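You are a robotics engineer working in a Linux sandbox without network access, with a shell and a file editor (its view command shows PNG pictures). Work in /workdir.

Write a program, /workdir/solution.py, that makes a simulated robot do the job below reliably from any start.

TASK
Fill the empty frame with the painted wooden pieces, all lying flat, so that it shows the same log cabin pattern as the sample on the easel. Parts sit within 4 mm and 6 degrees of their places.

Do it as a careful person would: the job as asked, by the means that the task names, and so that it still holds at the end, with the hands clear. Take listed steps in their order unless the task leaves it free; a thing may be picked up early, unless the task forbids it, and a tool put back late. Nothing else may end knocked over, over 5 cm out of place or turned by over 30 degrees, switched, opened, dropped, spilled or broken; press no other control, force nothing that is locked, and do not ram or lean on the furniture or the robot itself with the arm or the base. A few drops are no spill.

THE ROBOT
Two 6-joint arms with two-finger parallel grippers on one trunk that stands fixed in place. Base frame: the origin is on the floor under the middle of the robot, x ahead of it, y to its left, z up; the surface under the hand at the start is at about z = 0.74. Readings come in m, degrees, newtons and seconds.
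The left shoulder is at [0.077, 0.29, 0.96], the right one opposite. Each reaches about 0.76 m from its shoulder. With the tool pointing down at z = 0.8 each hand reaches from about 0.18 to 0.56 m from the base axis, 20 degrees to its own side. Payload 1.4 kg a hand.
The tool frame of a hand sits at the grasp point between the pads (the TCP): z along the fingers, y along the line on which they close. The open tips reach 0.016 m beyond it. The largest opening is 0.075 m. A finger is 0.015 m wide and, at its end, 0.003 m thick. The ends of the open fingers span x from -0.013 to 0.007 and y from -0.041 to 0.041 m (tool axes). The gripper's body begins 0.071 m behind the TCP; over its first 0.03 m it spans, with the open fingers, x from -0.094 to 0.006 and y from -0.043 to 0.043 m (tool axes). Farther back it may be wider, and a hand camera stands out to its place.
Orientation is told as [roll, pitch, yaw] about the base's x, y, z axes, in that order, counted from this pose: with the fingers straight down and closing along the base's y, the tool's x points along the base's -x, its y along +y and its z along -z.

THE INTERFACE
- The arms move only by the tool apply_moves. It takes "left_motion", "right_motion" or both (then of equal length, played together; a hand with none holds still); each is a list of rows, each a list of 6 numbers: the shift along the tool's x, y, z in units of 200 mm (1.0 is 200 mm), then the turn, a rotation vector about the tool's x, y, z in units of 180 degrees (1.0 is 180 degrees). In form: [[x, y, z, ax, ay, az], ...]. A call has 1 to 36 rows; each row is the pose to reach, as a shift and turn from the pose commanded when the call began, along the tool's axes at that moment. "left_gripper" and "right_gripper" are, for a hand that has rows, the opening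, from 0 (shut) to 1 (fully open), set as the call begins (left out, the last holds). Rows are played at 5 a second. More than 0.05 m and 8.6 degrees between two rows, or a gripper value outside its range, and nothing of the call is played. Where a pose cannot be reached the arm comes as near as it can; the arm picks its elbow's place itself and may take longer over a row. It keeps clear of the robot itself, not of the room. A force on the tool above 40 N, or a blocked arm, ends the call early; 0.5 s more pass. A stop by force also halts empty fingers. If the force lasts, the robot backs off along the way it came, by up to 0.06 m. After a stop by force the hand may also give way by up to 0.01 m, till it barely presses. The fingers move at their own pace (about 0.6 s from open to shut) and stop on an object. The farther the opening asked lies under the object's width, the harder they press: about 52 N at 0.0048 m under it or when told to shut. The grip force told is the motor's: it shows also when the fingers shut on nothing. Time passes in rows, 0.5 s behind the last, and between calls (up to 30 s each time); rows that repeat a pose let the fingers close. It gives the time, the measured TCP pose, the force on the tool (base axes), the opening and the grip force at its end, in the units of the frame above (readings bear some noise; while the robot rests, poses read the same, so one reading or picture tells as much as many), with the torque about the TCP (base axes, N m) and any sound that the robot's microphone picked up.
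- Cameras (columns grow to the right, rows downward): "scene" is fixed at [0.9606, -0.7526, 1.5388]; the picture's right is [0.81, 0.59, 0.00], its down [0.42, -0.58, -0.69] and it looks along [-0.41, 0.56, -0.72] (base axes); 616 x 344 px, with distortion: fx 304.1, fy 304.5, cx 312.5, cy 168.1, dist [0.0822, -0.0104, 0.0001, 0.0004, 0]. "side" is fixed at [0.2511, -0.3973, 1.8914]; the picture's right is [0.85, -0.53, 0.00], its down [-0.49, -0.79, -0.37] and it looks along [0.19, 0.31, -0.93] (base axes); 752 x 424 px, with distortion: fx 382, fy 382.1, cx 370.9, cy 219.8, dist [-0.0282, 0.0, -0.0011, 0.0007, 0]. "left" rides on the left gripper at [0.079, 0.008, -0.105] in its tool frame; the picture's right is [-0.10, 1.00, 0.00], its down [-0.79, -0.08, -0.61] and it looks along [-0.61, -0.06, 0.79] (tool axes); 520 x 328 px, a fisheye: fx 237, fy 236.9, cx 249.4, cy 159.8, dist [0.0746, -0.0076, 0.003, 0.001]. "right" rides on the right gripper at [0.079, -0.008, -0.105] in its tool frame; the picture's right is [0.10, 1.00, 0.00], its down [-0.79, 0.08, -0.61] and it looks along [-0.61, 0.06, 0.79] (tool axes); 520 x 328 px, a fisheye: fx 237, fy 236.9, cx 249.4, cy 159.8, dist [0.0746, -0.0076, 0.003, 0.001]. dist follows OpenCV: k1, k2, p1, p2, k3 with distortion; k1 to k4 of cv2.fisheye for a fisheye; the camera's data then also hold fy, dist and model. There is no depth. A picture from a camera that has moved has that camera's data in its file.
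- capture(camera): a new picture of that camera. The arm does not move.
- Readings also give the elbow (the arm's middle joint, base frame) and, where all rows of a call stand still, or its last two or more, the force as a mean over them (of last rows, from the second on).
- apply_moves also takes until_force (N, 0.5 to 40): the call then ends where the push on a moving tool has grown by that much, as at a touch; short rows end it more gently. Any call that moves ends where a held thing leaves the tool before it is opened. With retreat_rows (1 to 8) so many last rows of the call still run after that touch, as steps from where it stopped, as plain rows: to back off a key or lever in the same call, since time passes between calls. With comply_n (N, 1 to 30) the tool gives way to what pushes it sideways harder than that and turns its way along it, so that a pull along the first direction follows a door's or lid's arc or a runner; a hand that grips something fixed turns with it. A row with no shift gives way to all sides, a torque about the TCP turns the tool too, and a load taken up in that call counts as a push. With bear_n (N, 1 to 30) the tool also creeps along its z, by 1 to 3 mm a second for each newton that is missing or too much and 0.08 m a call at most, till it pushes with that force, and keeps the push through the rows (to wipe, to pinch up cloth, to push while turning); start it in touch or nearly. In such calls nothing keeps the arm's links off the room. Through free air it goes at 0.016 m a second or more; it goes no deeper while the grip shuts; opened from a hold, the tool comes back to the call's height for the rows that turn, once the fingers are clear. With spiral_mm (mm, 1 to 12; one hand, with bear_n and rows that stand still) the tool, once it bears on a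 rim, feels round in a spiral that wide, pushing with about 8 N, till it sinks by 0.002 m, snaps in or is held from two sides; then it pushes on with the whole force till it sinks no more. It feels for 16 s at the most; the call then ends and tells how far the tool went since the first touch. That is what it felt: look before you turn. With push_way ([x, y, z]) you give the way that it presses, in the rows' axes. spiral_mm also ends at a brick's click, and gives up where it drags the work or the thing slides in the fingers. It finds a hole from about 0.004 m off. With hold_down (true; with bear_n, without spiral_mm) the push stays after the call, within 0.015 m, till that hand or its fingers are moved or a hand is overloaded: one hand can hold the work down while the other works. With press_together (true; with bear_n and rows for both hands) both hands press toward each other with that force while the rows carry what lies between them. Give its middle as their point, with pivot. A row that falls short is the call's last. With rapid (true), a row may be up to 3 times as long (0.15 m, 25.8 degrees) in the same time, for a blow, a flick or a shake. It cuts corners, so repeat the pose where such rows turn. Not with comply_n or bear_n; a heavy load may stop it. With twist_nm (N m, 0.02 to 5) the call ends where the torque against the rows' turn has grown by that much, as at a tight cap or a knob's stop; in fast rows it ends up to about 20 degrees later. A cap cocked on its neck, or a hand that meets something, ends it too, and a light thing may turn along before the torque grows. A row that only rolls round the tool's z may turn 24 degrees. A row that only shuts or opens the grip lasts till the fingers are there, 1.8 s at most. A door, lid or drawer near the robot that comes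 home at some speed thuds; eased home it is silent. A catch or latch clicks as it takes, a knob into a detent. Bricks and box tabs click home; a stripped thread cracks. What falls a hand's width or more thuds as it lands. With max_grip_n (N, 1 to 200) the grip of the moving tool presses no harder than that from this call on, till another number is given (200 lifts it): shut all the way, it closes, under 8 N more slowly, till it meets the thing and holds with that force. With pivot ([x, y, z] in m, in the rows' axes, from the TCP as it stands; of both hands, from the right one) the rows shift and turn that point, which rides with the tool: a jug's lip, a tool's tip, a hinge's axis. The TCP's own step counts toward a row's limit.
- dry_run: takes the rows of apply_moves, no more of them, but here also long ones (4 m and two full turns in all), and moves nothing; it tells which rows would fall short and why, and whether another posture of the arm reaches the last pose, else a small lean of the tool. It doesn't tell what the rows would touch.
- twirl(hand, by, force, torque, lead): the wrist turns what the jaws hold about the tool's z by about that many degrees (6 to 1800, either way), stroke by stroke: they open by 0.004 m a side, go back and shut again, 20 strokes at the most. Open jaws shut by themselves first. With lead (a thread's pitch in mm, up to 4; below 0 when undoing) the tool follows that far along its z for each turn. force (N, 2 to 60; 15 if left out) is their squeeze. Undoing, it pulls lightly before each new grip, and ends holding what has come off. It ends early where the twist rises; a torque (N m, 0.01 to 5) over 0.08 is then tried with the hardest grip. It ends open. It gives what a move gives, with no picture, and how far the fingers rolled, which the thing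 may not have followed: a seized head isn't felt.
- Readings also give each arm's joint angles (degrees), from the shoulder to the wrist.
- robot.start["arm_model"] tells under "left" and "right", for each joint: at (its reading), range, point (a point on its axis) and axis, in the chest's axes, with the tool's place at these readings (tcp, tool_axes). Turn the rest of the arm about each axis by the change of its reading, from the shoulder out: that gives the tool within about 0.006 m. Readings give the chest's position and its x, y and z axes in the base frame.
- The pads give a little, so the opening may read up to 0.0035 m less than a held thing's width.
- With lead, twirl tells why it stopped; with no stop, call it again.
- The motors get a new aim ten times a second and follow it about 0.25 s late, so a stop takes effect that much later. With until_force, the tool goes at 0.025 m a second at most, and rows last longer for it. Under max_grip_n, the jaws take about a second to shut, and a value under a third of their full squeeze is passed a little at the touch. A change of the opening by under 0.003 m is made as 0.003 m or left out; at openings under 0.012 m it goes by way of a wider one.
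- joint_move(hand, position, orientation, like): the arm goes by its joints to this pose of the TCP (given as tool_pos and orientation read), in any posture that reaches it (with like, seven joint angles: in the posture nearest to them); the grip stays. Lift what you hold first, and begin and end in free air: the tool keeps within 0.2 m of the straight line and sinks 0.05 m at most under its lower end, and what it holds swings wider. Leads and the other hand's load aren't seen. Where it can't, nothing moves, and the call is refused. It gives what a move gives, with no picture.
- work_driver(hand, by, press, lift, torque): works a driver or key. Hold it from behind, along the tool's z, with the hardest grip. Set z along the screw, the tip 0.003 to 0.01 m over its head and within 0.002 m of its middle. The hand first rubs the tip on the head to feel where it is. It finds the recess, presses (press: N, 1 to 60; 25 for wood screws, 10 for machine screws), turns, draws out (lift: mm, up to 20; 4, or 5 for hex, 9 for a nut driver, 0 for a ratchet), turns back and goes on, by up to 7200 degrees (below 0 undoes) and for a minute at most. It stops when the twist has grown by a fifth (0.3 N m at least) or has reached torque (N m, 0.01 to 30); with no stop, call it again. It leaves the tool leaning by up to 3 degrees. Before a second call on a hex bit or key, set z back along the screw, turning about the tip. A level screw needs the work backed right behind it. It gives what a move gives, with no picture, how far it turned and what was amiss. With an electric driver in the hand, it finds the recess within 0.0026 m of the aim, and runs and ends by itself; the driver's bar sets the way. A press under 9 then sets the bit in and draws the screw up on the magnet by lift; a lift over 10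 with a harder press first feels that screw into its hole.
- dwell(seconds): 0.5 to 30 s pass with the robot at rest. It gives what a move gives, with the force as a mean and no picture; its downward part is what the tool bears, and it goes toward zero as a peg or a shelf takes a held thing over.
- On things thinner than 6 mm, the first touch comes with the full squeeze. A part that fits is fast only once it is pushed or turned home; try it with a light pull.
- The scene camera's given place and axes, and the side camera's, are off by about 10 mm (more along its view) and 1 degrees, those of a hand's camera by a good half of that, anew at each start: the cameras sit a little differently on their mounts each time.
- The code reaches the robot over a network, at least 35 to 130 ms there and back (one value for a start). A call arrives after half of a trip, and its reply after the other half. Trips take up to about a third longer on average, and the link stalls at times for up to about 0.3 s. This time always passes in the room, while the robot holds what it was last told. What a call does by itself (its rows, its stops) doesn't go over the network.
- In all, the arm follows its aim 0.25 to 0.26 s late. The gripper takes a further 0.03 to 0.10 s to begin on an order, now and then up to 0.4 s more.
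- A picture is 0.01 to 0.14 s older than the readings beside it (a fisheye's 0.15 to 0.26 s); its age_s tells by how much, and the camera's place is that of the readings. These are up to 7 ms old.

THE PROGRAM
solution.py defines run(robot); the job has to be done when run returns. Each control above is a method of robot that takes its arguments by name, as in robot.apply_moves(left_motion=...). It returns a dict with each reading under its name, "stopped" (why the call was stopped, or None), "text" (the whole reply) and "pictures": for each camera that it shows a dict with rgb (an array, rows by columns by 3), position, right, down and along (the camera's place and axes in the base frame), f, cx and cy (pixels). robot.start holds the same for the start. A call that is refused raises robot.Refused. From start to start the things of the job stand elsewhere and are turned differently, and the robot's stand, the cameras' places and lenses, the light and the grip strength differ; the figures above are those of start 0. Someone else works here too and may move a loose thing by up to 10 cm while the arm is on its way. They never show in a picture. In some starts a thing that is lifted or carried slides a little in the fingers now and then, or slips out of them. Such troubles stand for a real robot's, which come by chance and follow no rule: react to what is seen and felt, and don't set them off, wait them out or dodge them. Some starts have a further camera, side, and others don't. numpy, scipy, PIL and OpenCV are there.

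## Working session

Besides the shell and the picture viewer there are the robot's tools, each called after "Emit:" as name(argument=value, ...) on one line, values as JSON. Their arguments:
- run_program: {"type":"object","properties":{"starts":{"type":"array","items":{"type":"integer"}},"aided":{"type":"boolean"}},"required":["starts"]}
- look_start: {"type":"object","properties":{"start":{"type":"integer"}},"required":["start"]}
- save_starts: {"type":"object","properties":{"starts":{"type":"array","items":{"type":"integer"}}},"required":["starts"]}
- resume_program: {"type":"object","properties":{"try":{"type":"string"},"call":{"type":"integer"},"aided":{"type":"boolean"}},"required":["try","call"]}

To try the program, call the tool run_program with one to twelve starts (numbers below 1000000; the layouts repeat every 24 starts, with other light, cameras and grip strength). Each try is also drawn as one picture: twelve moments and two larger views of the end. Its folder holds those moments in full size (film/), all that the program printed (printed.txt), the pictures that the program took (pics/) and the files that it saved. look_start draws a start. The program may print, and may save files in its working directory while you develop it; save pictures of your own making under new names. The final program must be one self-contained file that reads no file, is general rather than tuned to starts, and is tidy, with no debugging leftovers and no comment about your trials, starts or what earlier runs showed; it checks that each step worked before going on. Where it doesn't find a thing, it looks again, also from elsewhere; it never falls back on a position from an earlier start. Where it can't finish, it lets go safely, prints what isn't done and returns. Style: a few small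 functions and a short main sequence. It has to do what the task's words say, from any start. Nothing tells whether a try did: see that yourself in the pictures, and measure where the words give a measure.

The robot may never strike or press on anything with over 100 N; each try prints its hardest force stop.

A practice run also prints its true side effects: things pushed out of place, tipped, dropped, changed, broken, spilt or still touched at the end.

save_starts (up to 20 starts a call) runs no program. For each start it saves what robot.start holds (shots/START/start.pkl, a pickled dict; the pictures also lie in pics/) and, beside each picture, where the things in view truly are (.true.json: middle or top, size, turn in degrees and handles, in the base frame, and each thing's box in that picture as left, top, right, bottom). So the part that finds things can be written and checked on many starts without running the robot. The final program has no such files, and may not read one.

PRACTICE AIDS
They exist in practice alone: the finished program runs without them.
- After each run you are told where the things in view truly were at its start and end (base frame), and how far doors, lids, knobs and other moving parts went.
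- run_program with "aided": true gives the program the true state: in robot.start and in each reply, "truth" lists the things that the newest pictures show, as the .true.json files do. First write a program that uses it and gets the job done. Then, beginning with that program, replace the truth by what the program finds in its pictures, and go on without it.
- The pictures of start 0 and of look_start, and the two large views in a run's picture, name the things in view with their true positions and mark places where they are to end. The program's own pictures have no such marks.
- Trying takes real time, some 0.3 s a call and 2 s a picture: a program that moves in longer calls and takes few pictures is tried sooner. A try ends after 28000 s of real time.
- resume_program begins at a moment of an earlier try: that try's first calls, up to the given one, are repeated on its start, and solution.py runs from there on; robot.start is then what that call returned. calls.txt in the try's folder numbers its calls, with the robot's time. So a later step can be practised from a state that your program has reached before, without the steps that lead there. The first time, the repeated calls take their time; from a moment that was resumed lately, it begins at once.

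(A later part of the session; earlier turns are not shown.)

```bash
cd /workdir && cat src/c_view.py src/d_arm.py
```

```text
# ---------------------------------------------------------------- pictures

HUES = {"red": (-12, 10), "green": (84, 156), "teal": (164, 204), "blue": (208, 242),
        "purple": (248, 290), "pink": (292, 346), "yellow": (40, 72)}


class View:
    """One fisheye picture from a hand, with the arm's readings at that moment."""

    def __init__(self, picture, arm):
        self.arm, self.q, self.opening = arm, arm.joints_in(picture), arm.opening
        self.rgb = np.ascontiguousarray(picture["rgb"], np.uint8)
        self.size = np.array(self.rgb.shape[1::-1])
        self.focal = np.array([picture["f"], picture["fy"]])
        self.centre = np.array([picture["cx"], picture["cy"]])
        self.lens = np.r_[picture["dist"][::-1], 1]
        self.labels = None

    def pixels(self, points):
        """Where points given in camera axes appear."""
        off_axis = norm(points[..., :2]) + 1e-12
        angle = np.minimum(np.arctan2(off_axis, points[..., 2]), 1.5)
        scale = angle * np.polyval(self.lens, angle**2) / off_axis
        return points[..., :2] * scale[..., None] * self.focal + self.centre

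    def project(self, points):
        R, p = self.arm.camera(self.q)
        return self.pixels((points - p) @ R)

    def on_plane(self, pixels, height, error=None):
        """Where the rays through these pixels meet a level plane."""
        flat = (pixels - self.centre) / self.focal
        angle = radius = norm(flat) + 1e-12
        for _ in range(5):
            angle = radius / np.polyval(self.lens, angle**2)
        R, p = self.arm.camera(self.q, error)
        rays = np.c_[flat * (np.sin(angle) / radius)[:, None], np.cos(angle)] @ np.swapaxes(R, -1, -2)
        return p[..., None, :] + rays * (height - p[..., None, 2:]) / np.minimum(rays[..., 2:], -1e-3)

    def hide(self, labels, corners, rim=1):
        """Mark as hidden what the convex body with these corners covers."""
        pixels = self.project(wireframe(corners, 7))
        pixels = pixels[norm(pixels - self.centre) < 1.55 * self.focal[0]]
        if len(pixels):
            hull = cv2.convexHull(pixels.round().astype(np.int32))
            cv2.fillConvexPoly(labels, hull, HIDDEN)
            cv2.polylines(labels, [hull], True, HIDDEN, rim)

    def label(self):
        """Sort the pixels by paint; those covered by the hand count as hidden."""
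        smooth = cv2.GaussianBlur(self.rgb.astype(np.float32), (0, 0), 0.7)
        hue, saturation, value = cv2.split(cv2.cvtColor(smooth * self.arm.balance, cv2.COLOR_RGB2HSV))
        tone = {name: (hue - low) % 360 < high - low for name, (low, high) in HUES.items()}
        pale = saturation < np.interp(hue, [10, 20, 30, 45, 72, 85], [0.1, 0.18, 0.24, 0.3, 0.3, 0.1])
        tone["white"] = tone["cream"] = pale & (value > 0.8)
        tone["pink"] &= (saturation > 0.12) & (saturation < 0.62) & (value > 0.6)
        for name, least in (("red", 0.65), ("yellow", 0.4), ("green", 0.3), ("teal", 0.38), ("blue", 0.45), ("purple", 0.35)):
            tone[name] &= (saturation > least) & (value > 0.12)
        dark = (value < 0.7) & ((hue < 22) | (hue > 180) | (saturation < 0.3))
        self.labels = np.select([tone[name] for name in COLOURS] + [dark], list(range(10)), OTHER).astype(np.uint8)
        R, p = self.arm.tool(self.q)
        parts = [finger[i:i + 2].reshape(-1, 3) for finger in finger_sections(self.opening) for i in range(4)]
        for corners in parts + [PALM[0] + SIGNS * (PALM[1] + 4 * MM)]:
            self.hide(self.labels, p + corners @ R.T, 6)
        rows, columns = np.indices(self.labels.shape)
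        self.labels[np.hypot(columns - self.centre[0], rows - self.centre[1]) > 1.16 * self.focal[0]] = HIDDEN
        self.labels[:2] = self.labels[-2:] = self.labels[:, :2] = self.labels[:, -2:] = HIDDEN

    def at(self, pixels, image=None):
        index = np.clip(pixels + 0.5, 0, self.size - 1).astype(int)
        return (self.labels if image is None else image)[index[..., 1], index[..., 0]]

    def patches(self, paint, labels=None):
        """The pixels of every patch of this paint that is wholly in sight."""
        near_hidden = cv2.dilate(np.uint8(self.labels == HIDDEN), np.ones((3, 3))) > 0
        count, patches, stats, _ = cv2.connectedComponentsWithStats(np.uint8((self.labels if labels is None else labels) == paint))
        return [np.argwhere(patches == n)[:, ::-1] for n in range(1, count)
                if stats[n, 4] > 80 and not near_hidden[patches == n].any()]

    def find_edges(self, pixels, inner, normal, reach):
        """Search across each expected edge for the step that leaves the face's colour."""
        image, taps = self.rgb.astype(np.float32), np.array([[-1], [0], [1]])
        tangent = (normal[:, ::-1] * [1, -1])[:, None, None]

        def sample(centres):
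            spots = (centres[:, :, None] + taps * tangent).reshape(len(pixels), -1, 2).astype(np.float32)
            return cv2.remap(image, spots, None, cv2.INTER_LINEAR).reshape(len(pixels), -1, 3, 3).mean(2)

        steps = np.arange(-reach - 2, reach + 2.1, 0.5)
        profile = sample(pixels[:, None] + steps[:, None] * normal[:, None])
        slope = norm(profile[:, 5:-3] - profile[:, 3:-5])
        jump = norm(profile[:, 7:-1] - profile[:, 1:-7])
        foreign = norm(profile[:, 1:-7] - sample(inner[:, None]))
        score = (slope * np.exp(-(foreign / (0.5 * jump + 5)) ** 2))[:, 1:-1]
        score *= (slope[:, 1:-1] >= slope[:, 2:]) & (slope[:, 1:-1] >= slope[:, :-2])
        best, rows = score.argmax(1), np.arange(len(pixels))
        before, peak, after = (slope[rows, best + k] for k in range(3))
        shift = steps[best + 5] + 0.25 * np.clip((before - after) / (before - 2 * peak + after - 1e-6), -1, 1)
        return pixels + shift[:, None] * normal, score[rows, best]


def fingertip_pixels(views):
    """The open fingers are the part of the picture that never shows the table's colour."""
    warmth = [cv2.GaussianBlur(view.rgb[..., 0].astype(np.float32) - view.rgb[..., 2], (0, 0), 0.7) for view in views]
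    warmth = np.percentile(warmth, 80, axis=0)
    grey = np.uint8(warmth < 0.4 * np.percentile(warmth[:100], 80))
    patches = cv2.connectedComponents(grey)[1]
    hand = np.argwhere(patches == patches[-15, patches.shape[1] // 2])[:, ::-1]
    R, p = views[0].arm.mount()
    tips = []
    for expected in views[0].pixels((fingertips(views[0].opening) - p) @ R):
        finger = hand[abs(hand[:, 0] - expected[0]) < 55]
        top = finger[:, 1].min()
        tips.append([finger[finger[:, 1] <= top + 2, 0].mean(), top])
    return np.array(tips)


def fingertips(opening):
    return np.array([[FINGER[0, 2], side * (opening / 2 + 1.2 * MM), FINGER[0, 0]] for side in (-1, 1)])


# ---------------------------------------------------------------- the arms

# What may be wrong with an arm's readings: lasting and passing joint offsets,
# shift and turn of its base, shift and turn of its camera.
ARM_DOUBT = np.r_[[3 * DEG] * 6, [0.1 * DEG] * 6, [8 * MM] * 3, [1 * DEG] * 3, [5 * MM] * 3, [0.7 * DEG] * 3]
WIDEST = 75 * MM


def camera_of(picture):
    axes = np.array([picture[key] for key in ("right", "down", "along")]).T
    return Rotation.from_matrix(axes).as_matrix(), np.array(picture["position"])


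class Arm:
    """Moves one arm to true poses, allowing for its reading errors and joint friction."""

    def __init__(self, robot, side, error):
        self.robot, self.side, self.error = robot, side, error
        self.mirror = 1 if side == "right" else -1
        self.base = np.array([0.06, -0.3 * self.mirror, 0.96])
        self.friction = np.array([0.3, 0.9, 0.52, 0.26, 0.46, 0.48]) * DEG
        self.sag = np.array([0.0, 0.1, 0.05, 0.0, 0.0, 0.0]) * DEG
        self.balance = np.ones(3, np.float32)
        self.read(robot.start)
        self.aim, self.q_seen, self.parked, self.failures = self.q, self.q, True, []
        (R, p), (axes, place) = forward(self.q), camera_of(robot.start["pictures"][side])
        self.given_mount = R.T @ axes, R.T @ (place - self.base - p)

    def joints_in(self, picture):
        """The joint readings at the moment of a picture."""
        axes, place = camera_of(picture)
        R = axes @ self.given_mount[0].T
        return inverse(R, place - R @ self.given_mount[1] - self.base)

    def read(self, reply):
        R = euler(np.array(reply[self.side + "_orientation"]) * DEG) @ DOWN
        self.q = inverse(R, reply[self.side + "_tool_pos"] - self.base)
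        self.opening = reply[self.side + "_gripper_width"]

    def tool(self, q=None, error=None):
        """True pose of the tool at these joint readings."""
        q, error = self.q if q is None else q, self.error if error is None else error
        R, p = forward(q + error[..., :6] + error[..., 6:12])
        base_turn = euler(error[..., 15:18])
        return base_turn @ R, self.base + error[..., 12:15] + apply(base_turn, p)

    def mount(self, error=None):
        error = self.error if error is None else error
        return euler(error[..., 21:24]) @ self.given_mount[0], self.given_mount[1] + error[..., 18:21]

    def camera(self, q, error=None):
        (R, p), (turn, shift) = self.tool(q, error), self.mount(error)
        return R @ turn, p + apply(R, shift)

    def joints(self, R, p):
        """Joint readings at which the tool truly has this pose."""
        base_turn = euler(self.error[15:18])
        q = inverse(base_turn.T @ R, (p - self.base - self.error[12:15]) @ base_turn, np.cos(17 * DEG))
        return q - self.error[:6] - self.error[6:12]

    def leeway(self, q):
        """How far these joint angles are from their limits, and from bringing the hand too near the stand."""
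        palm = carried(shifted(forward(q), self.base - STAND[0]), PALM[0] + SIGNS * PALM[1])
        q = q + min(self.error[2] + self.error[8], 0) * np.eye(6)[2]
        return np.minimum(np.minimum(q - JOINT_LOW, JOINT_HIGH - q).min(-1), (box_distance(palm, STAND[1]).min(-1) - 0.02) / 0.1)

    def stretch(self, q):
        """From 0 for a bent arm to 1 for one so straight that it sways."""
        return np.clip((52 * DEG - q[..., 2]) / (20 * DEG), 0, 1)

    def fail(self, pose):
        """Note a pose at which something went wrong, so that the next try is a different one."""
        self.failures.append(self.joints(*pose))

    def station(self, bearing, radius, height, tilt, lean, turn):
        """Joint angles for a pose given from the arm's base, mirrored for the left arm."""
        bearing, lean, turn = np.array([bearing, lean, turn]) * self.mirror * DEG
        R = rot(2, bearing) @ rot(1, -tilt * DEG) @ rot(0, lean) @ rot(2, turn) @ DOWN
        return inverse(R, rot(2, bearing) @ [radius, 0, height - self.base[2]])

    def order(self, control, **arguments):
        """Give the robot an order and take its readings; tells whether it was carried out to the end."""
        try:
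            reply = control(**arguments)
        except self.robot.Refused as refusal:
            print("The", self.side, "arm refused a move:", refusal)
            return False
        self.read(reply)
        return not reply["stopped"]

    def jump(self, q):
        """Go by the joints through free air; this also fixes the commanded pose."""
        R, p = forward(q)
        done = self.order(self.robot.joint_move, hand=self.side, position=(p + self.base).tolist(),
                          orientation=(angles_of(R @ DOWN) / DEG).tolist())
        self.aim = q if done else self.q

    def play(self, aims, opening=None):
        """Command these joint angles in turn; tells whether the arm got through."""
        path = [self.aim]
        for aim in aims:
            R, p = forward(np.linspace(path[-1], aim, 11))
            turns = Rotation.from_matrix(R[:-1].transpose(0, 2, 1) @ R[1:]).magnitude()
            steps = 10 * max(norm(np.diff(p, axis=0)).max() / 0.046, turns.max() / (7.8 * DEG))
            path.extend(np.linspace(path[-1], aim, int(steps) + 2)[1:])
        grip = {} if opening is None else {self.side + "_gripper": float(np.clip(opening / WIDEST, 0, 1))}
        for first in range(1, len(path), 36):
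            part = np.array(path[first:first + 36])
            turn, shift = chain(invert(forward(self.aim)), forward(part))
            rows = np.c_[shift / 0.2, Rotation.from_matrix(turn).as_rotvec() / np.pi]
            done = self.order(self.robot.apply_moves, **{self.side + "_motion": rows.tolist()}, **grip)
            self.aim = part[-1]
            if not done or abs(self.q - self.aim).max() > (6 + 5 * self.stretch(self.aim)) * DEG:
                self.jump(np.clip(self.joints(*shifted(self.tool(), 0.015 * Z)), JOINT_LOW, JOINT_HIGH))
                return False
        return True

    def glide(self, pose, opening=None, speed=0.08, free=False):
        """Move straight to a true pose, leading each joint by its friction, which is learnt from moves in free air."""
        R, p = self.tool()
        turn = Rotation.from_matrix(R.T @ pose[0]).as_rotvec()
        stretch = self.stretch(self.joints(*pose))
        count = 3 + int(5 * max(norm(pose[1] - p) / speed, norm(turn) / (20 * DEG)) + 8 * stretch)
        share = np.sin(np.linspace(0, np.pi / 2, count + 1))[:, None]
        q = self.joints(R @ Rotation.from_rotvec(share * turn).as_matrix(), p + share * (pose[1] - p))
        way = np.tanh(np.diff(q, axis=0) / np.diff(share, axis=0) / (0.1 * DEG))
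        aims = q[1:] + self.friction * way - self.sag
        done = self.play([*aims] + [aims[-1]] * int(1 + 5 * stretch), opening)
        if done and free:
            miss = np.clip(self.q - q[-1], -0.4 * DEG, 0.4 * DEG) * (abs(q[-1] - q[0]) > 0.5 * DEG)
            self.friction -= 0.08 * miss * way[-1]
            self.sag += 0.08 * miss
        return done

    def reach(self, pose, opening=None):
        """Glide to a pose, again if it is missed by much; tells whether the tool got there."""
        for attempt, within in enumerate(np.array([2.8, 3.3, 5]) * MM):
            if not self.glide(pose, opening, free=attempt == 0):
                break
            if norm(pose[1] - self.tool()[1]) < within:
                return True
        return False

    def rise(self, height, opening=None):
        return self.glide(shifted(self.tool(), height * Z), opening)

    def grip(self, opening):
        self.play([self.q - self.sag] * 3, opening)
```

```bash
cd /workdir && cat src/e_world.py src/f_survey.py
```

```text
# ---------------------------------------------------------------- tracking

# How far a body may be from its estimate: x, y, z, roll, pitch and yaw.
LYING = np.array([4 * MM, 4 * MM, 0.1 * MM, 0.1 * DEG, 0.1 * DEG, 4 * DEG])
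LOOSE = np.array([3 * MM, 3 * MM, 4 * MM, 8 * DEG, 4 * DEG, 3 * DEG])
HELD = np.array([3 * MM, 0.3 * MM, 1.5 * MM, 0.5 * DEG, 2 * DEG, 0.3 * DEG])
SWELL = 0.1
SLIDES = np.array([-4, 4, -8, 8, -12, 12]) * MM


def best_of(score, mean, spread, rng, count=120, rounds=4):
    """Maximise a score by drawing ever closer round the best guesses."""
    for _ in range(rounds):
        guesses = mean + spread * rng.normal(size=(count, len(mean)))
        guesses[0] = mean
        scores = score(guesses)
        best = guesses[np.argsort(-scores, kind="stable")[:8]]
        mean, spread = best[0], 0.3 * spread + 0.7 * best.std(0)
    return mean, scores.max()


class World:
    """Kalman filter over the arms' errors and the poses of the frame and the pieces."""

    def __init__(self, robot):
        self.robot, self.rng = robot, np.random.default_rng(0)
        self.frame, self.pieces = make_frame(), make_pieces()
        self.bodies, self.in_order = [self.frame] + self.pieces, [self.pieces[number] for number in ORDER]
        self.state = np.zeros(48 + 6 * len(self.bodies))
        self.cov = np.diag(np.r_[ARM_DOUBT, ARM_DOUBT, np.tile(LYING, len(self.bodies))] ** 2)
        self.arms = [Arm(robot, side, self.state[n:n + 24]) for side, n in (("right", 0), ("left", 24))]
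        for n, arm in enumerate(self.arms):
            arm.index = 24 * n + np.arange(24)
        for n, body in enumerate(self.bodies):
            body.number, body.index = n, 48 + 6 * n + np.arange(6)
        self.edges = np.concatenate([body.edges for body in self.bodies])
        self.owner = np.concatenate([[body.number] * len(body.edges) for body in self.bodies])
        self.easel, self.sample, self.table, self.eye, self.focus = [], None, None, Z, None

    def origin(self, parent, state=None):
        """The axes that a body's pose is told in."""
        state = self.state if state is None else state
        if parent is None:
            return np.eye(3), np.zeros(3)
        if parent is self.frame:
            return self.pose(parent, state)
        R, p = parent.tool(error=state[..., parent.index])
        return R @ DOWN, p

    def local(self, body, state=None):
        state = self.state if state is None else state
        return euler(state[..., body.index[3:]]), state[..., body.index[:3]]

    def pose(self, body, state=None):
        return chain(self.origin(body.parent, state), self.local(body, state))

    def put(self, body, pose, doubt, parent=None):
        """Start tracking a body afresh from this pose."""
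        R, p = chain(invert(self.origin(parent)), pose)
        body.parent, body.known, body.play = parent, True, doubt
        self.state[body.index] = np.r_[p, angles_of(R)]
        self.cov[body.index] = self.cov[:, body.index] = 0
        self.stir(body, doubt)

    def stir(self, body, doubt):
        self.cov[body.index, body.index] += doubt**2

    def lose(self, piece):
        """Forget where a piece is, but for a hint where to look."""
        self.put(piece, self.pose(piece), LOOSE)
        piece.known = False

    def flatten(self, piece):
        """Take a piece that is nearly flat on the table, or on the frame's floor, to be quite flat."""
        off = self.state[piece.index[2:5]] - [(FLOOR if piece.parent else TABLE) + STRIP / 2, 0, 0]
        if 0.6 * off[0] + abs(off[1:]) @ piece.half[1::-1] < 3.5 * MM:
            jacobian = np.eye(len(self.state))[piece.index[2:5]]
            self.cov = self.correct(self.state.copy(), self.cov, jacobian, -off, LYING[2:5] ** -2)
            piece.play = LYING
        return piece.play is LYING

    def seated(self):
        return [piece for piece in self.pieces if piece.parent is self.frame]

    def riders(self, body):
        """The pieces that go wherever this body goes."""
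        return [piece for piece in self.pieces if piece.parent is body and piece is not self.focus]

    def boxes(self, without=()):
        """Axes, centre and half size of every box that the known things consist of."""
        loose = [(R, p + R @ centre, half) for body in self.bodies if body.known and body not in without
                 for R, p in [self.pose(body)] for centre, half in body.boxes]
        return [(np.eye(3), *STAND)] + self.easel + loose

    def clearance(self, points, margins=0.0, boxes=None):
        """For each set of points, its least distance from the boxes."""
        least = np.full(points.shape[:-2], 1.0)
        middle = points.mean(-2)
        span = norm(points - middle[..., None, :]).max(-1)
        for R, centre, half in boxes:
            near = norm(middle - centre) < span + norm(half) + 0.04
            gaps = box_distance((points[near] - centre) @ R, half) - margins
            least[near] = np.minimum(least[near], gaps.min(-1))
        return least

    def covered(self, points, eye):
        """Which points lie behind something, seen from the eye."""
        R, centre, half = map(np.array, zip(*self.boxes()))
        start = unapply(R, eye - centre)
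        way = np.einsum("bji,mj->mbi", R, points - eye) + 1e-12
        near, far = (-np.sign(way) * half - start) / way, (np.sign(way) * half - start) / way
        return ((near.max(-1) < np.minimum(far.min(-1), 1 - 1 * MM / norm(way))) & (far.min(-1) > 0)).any(1)

    def match(self, view, body, poses, labels):
        """How well each pose explains the paint in the picture."""
        eye_R, eye = view.arm.camera(view.q)
        R, p = chain(self.origin(body.parent), (euler(poses[:, 3:]), poses[:, :3]))
        local_eye = unapply(R, eye - p)
        point, _, outward, normal, extra = body.edges[body.edges[:, 3, 2] > 0].transpose(1, 0, 2)
        side_shown = local_eye @ outward.T > (point * outward).sum(1)
        outside = point + 3 * MM * outward - 2 * body.half * normal * side_shown[..., None]
        inside, paint = point - 3 * MM * outward, np.full(len(point), body.paint)
        share = extra[:, 0] / extra[:, 0].sum()
        counts = share * ((point * outward).sum(1) > 0)
        if body is self.frame:
            for piece in self.riders(body):
                marks = chain(self.local(piece), (np.eye(3), (np.linspace(-0.8, 0.8, 6)[:, None] * X + Z) * piece.half))[1]
                inside, paint, share = np.r_[inside, marks], np.r_[paint, [piece.paint] * 6], np.r_[share, [0.02] * 6]
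        within, beyond = (view.at(view.pixels((points - local_eye[:, None]) @ (R.transpose(0, 2, 1) @ eye_R)), labels)
                          for points in (inside, outside))
        shown = (within != HIDDEN) @ share
        return 2 * (within == paint) @ share - shown - (beyond == body.paint) @ counts

    def labels_without(self, view, pieces):
        """The picture's labels with the sample and these pieces painted out."""
        labels = view.labels.copy()
        for R, p, half in self.easel[:1] + [(*self.pose(piece), piece.half) for piece in pieces]:
            view.hide(labels, p + SIGNS * half @ R.T)
        return labels

    def labels_for(self, view, body):
        """The picture's labels without what could be taken for this body, or hides it."""
        return self.labels_without(view, [piece for piece in self.pieces if piece is not body and piece.known
                                          and (piece.paint == body.paint or piece.parent is view.arm)])

    def guess(self, view, body, mean, spread):
        """The pose near this one that best explains the paint."""
        labels = self.labels_for(view, body)
        return best_of(lambda poses: self.match(view, body, poses, labels)
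                       - 0.02 * norm((poses - mean) / spread), mean, spread, self.rng)

    def edge_pixels(self, view, states, rows, points):
        eye_R, eye = view.arm.camera(view.q, states[:, view.arm.index])
        pixels = np.zeros((len(states), len(rows), 2))
        for number in np.unique(self.owner[rows]):
            R, p = self.pose(self.bodies[number], states)
            mine = self.owner[rows] == number
            pixels[:, mine] = view.pixels((points[mine] @ R.transpose(0, 2, 1) + (p - eye)[:, None]) @ eye_R)
        return pixels

    def edges_in_sight(self, view, bodies):
        """Edge samples of these bodies that the camera sees, and whether it sees the face beyond them, too."""
        rows, creased, eye = [np.zeros(0, int)], [np.zeros(0, bool)], view.arm.camera(view.q)[1]
        for body in bodies:
            R, p = self.pose(body)
            point, _, outward, normal, extra = body.edges.transpose(1, 0, 2)
            rim, inner, below = (p + (point - step) @ R.T for step in (0, outward * extra[:, 1:2], 0.6 * normal * extra[:, 2:]))
            good = (((eye - rim) * (normal @ R.T)).sum(1) > 0) & (view.at(view.project(rim)) != HIDDEN)
            good &= view.at(view.project(inner)) != HIDDEN
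            good[good] = ~self.covered(inner[good], eye) & ~self.covered(rim[good], eye)
            rows.append(np.flatnonzero(self.owner == body.number)[good])
            creased.append(~self.covered(below[good], eye))
        return np.concatenate(rows), np.concatenate(creased)

    def correct(self, prior, cov, jacobian, residual, weight):
        """One Gauss-Newton step of the filter; gives the covariance that results."""
        weighted = jacobian.T * weight
        cov = np.linalg.solve(np.eye(len(prior)) + cov @ (weighted @ jacobian), cov)
        self.state[:] = prior + cov @ (weighted @ (residual + jacobian @ (self.state - prior)))
        return (cov + cov.T) / 2

    def align(self, view, bodies, prior, cov, reaches):
        """Fit the state to the edges in the picture; gives its covariance and notes how well each body fits."""
        (rows, creased), result = self.edges_in_sight(view, bodies), cov
        point, tangent, outward, facing, extra = self.edges[rows].transpose(1, 0, 2)
        moves = np.zeros((37, len(prior)))
        moves[1 + np.arange(30), np.r_[view.arm.index, self.frame.index]] = 1e-6
        moves[31:, self.pieces[0].index[0]:] = 1e-6 * np.tile(np.eye(6), len(self.pieces))
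        clear = agree = np.zeros(len(rows), bool)
        for reach in reaches if len(rows) else ():
            pixels = self.edge_pixels(view, self.state + moves, rows, point)
            inner, below, ahead = (self.edge_pixels(view, self.state[None], rows, point - step)[0]
                                   for step in (outward * extra[:, 1:2], facing * extra[:, 2:], -1e-4 * tangent))
            normal = (ahead - pixels[0])[:, ::-1] * [1, -1]
            normal /= norm(normal)[:, None]
            room = ((pixels[0] - inner) * normal).sum(1)
            normal *= np.where(room < 0, -1, 1)[:, None]
            found, strength = view.find_edges(pixels[0], inner, normal, reach)
            slopes = ((pixels[1:] - pixels[0]) * normal).sum(2).T / 1e-6
            jacobian = np.zeros((len(rows), len(prior)))
            jacobian[np.arange(len(rows))[:, None], 48 + 6 * self.owner[rows, None] + np.arange(6)] = slopes[:, 30:]
            jacobian[:, np.r_[view.arm.index, self.frame.index]] = slopes[:, :30]
            offset, start = ((found - pixels[0]) * normal).sum(1) + SWELL, self.state.copy()
            # Where only a sliver of the next face shows, the edge found may be that face's far one.
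            sliver = ((below - pixels[0]) * normal).sum(1) * creased
            offset -= sliver * ((0 < sliver) & (sliver < 7) & (offset > sliver / 2))
            clear, residual = abs(room) > 1.8, offset
            for _ in range(2):
                weight = 3 * clear * extra[:, 0] * np.clip(strength / 20 - 0.1, 0, 1) / (1 + (residual / (0.3 * reach)) ** 2)
                result = self.correct(prior, cov, jacobian, residual, weight)
                residual = offset - jacobian @ (self.state - start)
            agree = np.clip(strength / 8 - 0.3, 0, 1) * (abs(residual) < 1)
        for body in bodies:
            share = extra[:, 0] * clear * np.isin(self.owner[rows], [part.number for part in [body] + self.riders(body)])
            body.shown, body.fit = share.sum(), share @ agree / (share.sum() + 1)
        return result

    def align_alone(self, view, bodies, reaches=(7, 5, 3, 2)):
        """Fit each of these bodies by itself, leaving all else as it is."""
        doubt = np.zeros(len(self.state))
        for body in bodies:
            doubt[body.index] = body.play**2
        self.align(view, bodies + [piece for body in bodies for piece in self.riders(body)], self.state.copy(), np.diag(doubt), reaches)

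    def moved_along(self, body, shifts):
        """A body's pose, shifted along its length by each of these."""
        pose = self.state[body.index]
        return [pose + np.r_[euler(pose[3:]) @ X * shift, 0, 0, 0] for shift in shifts]

    def try_poses(self, view, body, trials, margin):
        """Fit a body from each of these poses, and keep the best by edges and paint if it wins by the margin."""
        fits, poses = [(body.fit, body.shown)], [self.state[body.index]]
        for trial in trials:
            self.state[body.index] = trial
            self.align_alone(view, [body], (4, 3, 2))
            fits.append((body.fit, body.shown))
            poses.append(self.state[body.index])
        merits = np.array(fits)[:, 0] + 0.4 * self.match(view, body, np.array(poses), self.labels_for(view, body))
        merits[0] += margin
        (body.fit, body.shown), self.state[body.index] = fits[merits.argmax()], poses[merits.argmax()]

    def recover(self, view, body, mean):
        """Try a pose found by the paint, and poses that take one edge for its neighbour."""
        pose = self.state[body.index]
        guess, score = self.guess(view, body, mean, 2 * body.play)
        slides = self.moved_along(body, SLIDES) if body is self.focus else []
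        self.try_poses(view, body, [guess] * int(score > 0.3) + slides, 0.08)
        if body is self.frame and body.shown > 18 and len(self.riders(body)) < 2:
            steps = euler(pose[3:]) @ body.flips @ X * (FRAME_OUT - FRAME_IN)
            self.try_poses(view, body, pose + np.c_[steps, 0 * steps], max(0.08, 0.78 - body.fit))
        self.stir(body, abs(self.state[body.index] - pose))

    def check_length(self, view, piece):
        """Weigh a loose piece against the other one of its colour; they swap places if that one keeps fitting better."""
        twin = next((other for other in self.pieces if other.colour == piece.colour and other is not piece), None)
        if twin is None or twin.parent or piece.parent:
            return
        before = self.state[twin.index], twin.known, twin.play
        piece.known, twin.known, twin.play, twin.fit = False, True, piece.play, 0.0
        self.try_poses(view, twin, self.moved_along(piece, [-STRIP / 2, STRIP / 2]), 0)
        instead = self.pose(twin), twin.play
        piece.known, self.state[twin.index], twin.known, twin.play = True, *before
        piece.proof = min(piece.proof + piece.fit - twin.fit, 0.25)
        if piece.proof < -0.1:
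            self.put(piece, self.pose(twin), LYING)
            piece.known, piece.seen, piece.proof, twin.proof = twin.known, False, 0.05, 0.05
            self.put(twin, *instead)

    def in_range(self, view, body):
        way = view.arm.camera(view.q)[1] - self.pose(body)[1]
        return body.known and norm(way) < 0.5 and way[2] > 0.35 * norm(way)

    def absorb(self, view, focus=None):
        """Bring the filter up to date with one picture, taking special care over one piece."""
        arm, self.focus = view.arm, focus
        passing, keep = arm.index[6:12], np.exp(-abs(view.q - arm.q_seen) / (15 * DEG))
        self.state[passing] *= keep
        self.cov[passing] *= keep[:, None]
        self.cov[:, passing] *= keep
        self.cov[passing, passing] += (1 - keep**2) * ARM_DOUBT[6:12] ** 2
        arm.q_seen, prior, self.eye = view.q, self.state.copy(), arm.camera(view.q)[1]
        view.label()
        for body in self.bodies:
            body.shown = body.fit = 0.0
        for group in ([self.frame], self.pieces):
            group = [body for body in group if self.in_range(view, body)]
            self.align_alone(view, group)
            for body in group:
                if body.shown > 4 and body.fit < (0.85 if body is focus else 0.8 if body is self.frame else 0.65):
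                    self.recover(view, body, prior[body.index])
        for body in self.bodies:
            body.seen = body.shown > 4 and body.fit > 0.45
            if not body.seen:
                self.state[body.index] = prior[body.index]
        seen = [body for body in self.bodies if body.seen]
        alone, fits = self.state.copy(), [body.fit for body in seen]
        cov = self.align(view, seen, prior, self.cov, (3, 3, 2))
        moved = [body for body, fit in zip(seen, fits) if body.fit < 0.7 * fit and fit > 0.65]
        if moved:
            for body in moved:
                self.stir(body, abs(alone - prior)[body.index] + 0.3 * body.play)
            self.state[:] = alone
            cov = self.align(view, seen, prior, self.cov, (3, 3, 2))
        self.cov = cov


# ---------------------------------------------------------------- the first survey

# Bearing, radius, height, tilt, lean and turn of the tool.
STATIONS = [(-55, 0.25, 0.96, -10, 0, 0), (-35, 0.4, 0.92, 0, 15, -40), (15, 0.35, 1.0, 10, 0, -100),
            (25, 0.4, 0.96, 10, 0, -75), (0, 0.35, 0.96, 20, -20, -20), (-10, 0.25, 0.94, -10, 0, 0),
            (45, 0.33, 0.93, 0, 0, 0), (20, 0.35, 0.96, 20, 20, 20), (-5, 0.3, 1.0, 10, -15, 40),
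            (-5, 0.4, 1.0, 30, 0, 75), (-35, 0.35, 1.0, 10, 0, 100)]
PARKED = (-60, 0.28, 0.98, 0, 0, 0)
TABLE_TINT = np.array([1.0, 0.72, 0.46])
CELL = 3 * MM
CELLS = grid(np.arange(-0.1, 1.0, CELL), np.arange(-1.0, 0.9, CELL))
MAP_SHAPE = len(np.arange(-0.1, 1.0, CELL)), -1


def balance_colours(arm, views):
    """Scale the camera's channels so that the table gets its usual tint."""
    pixels = np.concatenate([view.rgb[:200:4, 100:420:4].reshape(-1, 3) for view in views]).astype(float)
    warmth = pixels[:, 0] - pixels[:, 2]
    arm.balance = np.float32(TABLE_TINT / np.median(pixels[warmth > 0.6 * np.percentile(warmth, 97)], axis=0))


def calibrate_fingers(world, arm, views):
    found, prior = fingertip_pixels(views), world.state.copy()
    for _ in range(3):
        R, p = arm.mount(arm.error + np.r_[np.zeros((1, 24)), 1e-6 * np.eye(24)])
        pixels = views[0].pixels((fingertips(views[0].opening) - p[:, None]) @ R).reshape(25, 4)
        jacobian = np.zeros((4, len(prior)))
        jacobian[:, arm.index] = (pixels[1:] - pixels[0]).T / 1e-6
        cov = world.correct(prior, world.cov, jacobian, found.ravel() - pixels[0], np.ones(4))
    world.cov = cov


def calibrate_roughly(world, views):
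    """Adjust the arms until patches of the same paint coincide between the pictures."""
    blobs = [[(paint, pixels) for paint in range(DARK) if paint != WHITE for pixels in view.patches(paint)] for view in views]
    centres = [np.array([pixels.mean(0) for _, pixels in found]).reshape(-1, 2) for found in blobs]
    source, colour = np.array([(n, colour) for n, found in enumerate(blobs) for colour, _ in found]).T
    first, second = np.nonzero((colour[:, None] == colour) & (source[:, None] < source))
    prior = world.state.copy()
    for scale in np.geomspace(0.06, 0.005, 16):
        errors = world.state[:48] + np.r_[np.zeros((1, 48)), 1e-6 * np.eye(48)]
        spots = np.concatenate([view.on_plane(pixels, TABLE + 0.6 * STRIP, errors[:, view.arm.index])
                                for view, pixels in zip(views, centres)], axis=1)[..., :2]
        near = norm(spots[0] - np.array([views[n].arm.base[:2] for n in source])) < 0.85
        gaps = spots[:, first] - spots[:, second]
        weight = near[first] * near[second] / (1 + (norm(gaps[0]) / scale) ** 2) ** 2 / scale**2
        jacobian = np.zeros((2 * len(first), len(prior)))
        jacobian[:, :48] = (gaps[1:] - gaps[0]).reshape(48, -1).T / 1e-6
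        world.correct(prior, world.cov, jacobian, -gaps[0].ravel(), np.repeat(weight, 2))


def paint_map(views, height):
    """For each cell of a level plane, the share of the pictures that show each label there."""
    votes = np.zeros((len(CELLS), HIDDEN + 1), np.float32)
    points = np.c_[CELLS, np.full(len(CELLS), height)]
    for view in views:
        way = view.arm.camera(view.q)[1] - points
        weight = (way[:, 2] / norm(way)) ** 2 / norm(way)
        cells = np.flatnonzero(weight > 0.2)
        votes[cells, view.at(view.project(points[cells]))] += weight[cells]
    return (votes[:, :HIDDEN] / (votes[:, :HIDDEN].sum(1, keepdims=True) + 0.2)).reshape(*MAP_SHAPE, HIDDEN)


def find_table(shares):
    """Distance of each cell from the table's edge."""
    bare = cv2.morphologyEx(np.uint8(shares[..., OTHER] > 0.6), cv2.MORPH_OPEN, np.ones((7, 7)))
    _, patches, stats, _ = cv2.connectedComponentsWithStats(bare)
    hull = cv2.convexHull(cv2.findNonZero(np.uint8(patches == 1 + stats[1:, 4].argmax())))
    return CELL * cv2.distanceTransform(cv2.fillConvexPoly(0 * bare, hull, 1), cv2.DIST_L2, 3)


def find_sample(world, views):
    """Pose of the sample on its easel, from the rings of paint round its red square."""
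    marks = [(piece.slot[0] + slot_half(piece) * step * np.eye(2)[piece.slot[1]], piece.paint)
             for piece in world.pieces for step in (-0.7, 0, 0.7)]
    points, colours = np.array([[*xy, 0] for xy, _ in marks]), np.array([colour for _, colour in marks])

    def score(poses):
        R = rot(2, poses[:, 3]) @ rot(1, -poses[:, 4])
        spots = poses[:, None, :3] + points @ R.transpose(0, 2, 1)
        return np.mean([view.at(view.project(spots)) == colours for view in views], axis=(0, 2))

    guesses = []
    for view in views:
        count, _, stats, centres = cv2.connectedComponentsWithStats(np.uint8(view.labels == 0))
        for spot in view.on_plane(centres[1:][stats[1:, 4] > 40], TABLE + 0.108):
            guesses += [[*spot, yaw, 59 * DEG] for yaw in np.arange(-80, 81, 20) * DEG]
    if not guesses:
        return None
    guesses = np.array(guesses)
    pose, fit = best_of(score, guesses[score(guesses).argmax()], np.array([0.01, 0.01, 0.01, 0.15, 0.05]), world.rng, 80, 7)
    return pose if fit > 0.05 else None


def find_frame(world, shares, facing):
    """The frame is a dark square with table all round it."""
    dark, cells = shares[..., DARK] - shares[..., OTHER], np.arange(-45, 46) * CELL
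    best = -np.inf
    for yaw in facing + np.arange(-45, 45, 3) * DEG:
        extent = abs(grid(cells, cells) @ rot(2, yaw)[:2, :2]).max(1).reshape(91, 91)
        inside, ring = extent < FRAME_OUT, abs(extent - FRAME_OUT - 0.01) < 0.01
        response = cv2.filter2D(dark, -1, np.float32(inside / inside.sum() - ring / ring.sum())) * (world.table > 0.05)
        if response.max() > best:
            best, pose = response.max(), (rot(2, yaw), np.r_[CELLS[response.argmax()], TABLE + FRAME_HEIGHT / 2])
    if best > 1:
        world.put(world.frame, pose, LYING)
    return best > 1


def rectangle(points):
    """Centre, yaw, length and width of the least rectangle round some points of the table."""
    centre, size, angle = cv2.minAreaRect(np.float32(points[:, :2] / MM))
    return np.r_[np.array(centre) * MM, (angle + 90 * (size[1] > size[0])) * DEG, max(size) * MM, min(size) * MM]


def find_pieces(world, shares):
    """Share out the patches of each paint among the pieces by their sizes."""
    for paint in {piece.paint for piece in world.pieces}:
        count, patches = cv2.connectedComponents(np.uint8((shares[..., paint] > 0.5) & (world.table > 0)))
        found = np.array([rectangle(CELLS[patches.ravel() == n]) for n in range(1, count)]).reshape(-1, 5)
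        pieces = [piece for piece in world.pieces if piece.paint == paint]
        misfit = np.array([norm((found[:, 3:] - 2 * piece.half[:2]) * [1, 0.7]) for piece in pieces])
        for row, column in zip(*linear_sum_assignment(np.minimum(misfit, 22 * MM) ** 2)):
            if misfit[row, column] < 22 * MM:
                world.put(pieces[row], (rot(2, found[column, 2]), np.r_[found[column, :2], TABLE + STRIP / 2]), LYING)


def easel_boxes(sample):
    """The leaning board, and the ledge that it stands on."""
    level, foot = rot(2, sample[3]), np.r_[sample[:2], TABLE]
    board = level @ rot(1, -sample[4])
    return [(board, sample[:3] + board @ [0.015, 0, -0.015], np.array([0.135, 0.112, 0.022])),
            (level, foot + level @ [0.01, 0, 0], np.array([0.085, 0.112, 0.025]))]


def table_margin(world, points):
    """How far points are inside the table's edge."""
    cells = np.clip((points[..., :2] - CELLS[0]) / CELL, 0, np.array(world.table.shape) - 1).astype(int)
    return world.table[cells[..., 0], cells[..., 1]]


def fit_to_patch(world, view, piece, pixels):
    """Lay a piece over a patch of its paint, flat on the table or propped up; gives how well that fits, and the pose."""
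    trials = []
    for lift, play in ((0, LYING), (6 * MM, LOOSE), (13 * MM, LOOSE), (22 * MM, LOOSE)):
        x, y, yaw, length, _ = rectangle(view.on_plane(pixels, TABLE + STRIP + lift))
        if -14 * MM < length - 2 * piece.half[0] < 30 * MM and not any(trial[0] > 1.65 for trial in trials):
            world.put(piece, (rot(2, yaw), np.array([x, y, TABLE + STRIP / 2 + lift])), play)
            world.state[piece.index], score = world.guess(view, piece, world.state[piece.index], 1.5 * play)
            world.align_alone(view, [piece], (5, 3, 2))
            world.try_poses(view, piece, world.moved_along(piece, SLIDES[:2]), 0.04)
            pose = world.pose(piece)
            propped = world.clearance(carried(pose, outline(piece)), boxes=world.boxes([piece])) < 4 * MM
            likely = 0.12 if lift == 0 else 0.0 if propped else -0.3
            trials.append(((piece.fit + max(score, 0)) * (piece.shown > 7) + likely, pose, play))
    piece.known = False
    return max(trials, key=lambda trial: trial[0], default=(0, None, None))


def discover(world, view, piece):
    """Look for a piece among the patches of its paint, telling it from others of that paint."""
    rivals = [other for other in world.pieces if other.paint == piece.paint and other.parent is None]
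    before = {other: (world.pose(other), other.known, other.play) for other in rivals}
    labels = world.labels_without(view, [other for other in world.seated() if other.paint == piece.paint])
    state, cov, found = world.state.copy(), world.cov.copy(), {}
    for other in rivals:
        other.known = False
    for pixels in view.patches(piece.paint, labels):
        spot = view.on_plane(pixels.mean(0)[None], TABLE + STRIP)
        if (table_margin(world, spot) > 0 and norm(spot - view.arm.camera(view.q)[1]) < 0.5
                and world.clearance(spot[None] + 0.03 * Z, boxes=world.easel) > 0):
            *trial, winner = max(((*fit_to_patch(world, view, other, pixels), other) for other in rivals), key=lambda t: t[0])
            elsewhere = before[winner][1] and winner is not piece and norm(before[winner][0][1] - spot) > 0.03
            if trial[0] > found.get(winner, [1.45 if elsewhere else 1.05])[0]:
                found[winner] = trial
    world.state[:], world.cov = state, cov
    for other in rivals:
        pose, other.known, other.play = before[other]
        if other in found and not (other.known and norm(pose[1] - found[other][1][1]) < 6 * MM):
            world.put(other, *found[other][1:])
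        other.seen = other in found
    for other, (_, pose, _) in found.items():
        if piece not in found and piece.known and norm(before[piece][0][1] - pose[1]) < 0.02:
            world.put(piece, before[other][0], LYING)
            piece.known = before[other][1]
    return piece.seen


def make_map(world, views):
    """Calibrate both arms on the survey's pictures and find the things; tells whether sample and frame were found."""
    for arm in world.arms:
        own = [view for view in views if view.arm is arm]
        balance_colours(arm, own)
        calibrate_fingers(world, arm, own)
        for view in own:
            view.label()
    calibrate_roughly(world, views)
    world.table = find_table(paint_map(views, TABLE))
    world.sample = find_sample(world, views)
    if world.sample is None:
        return False
    world.easel = easel_boxes(world.sample)
    for view in views:
        view.labels = world.labels_without(view, [])
    shares = paint_map(views, TABLE + 0.9 * STRIP)
    if not find_frame(world, shares, world.sample[3]):
        return False
    find_pieces(world, shares)
    cov = world.cov.copy()
    for _ in range(2):
        world.cov = cov.copy()
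        for view in views:
            world.absorb(view)
    for piece in world.pieces:
        for view in views:
            if not piece.known:
                discover(world, view, piece)
    return True
```

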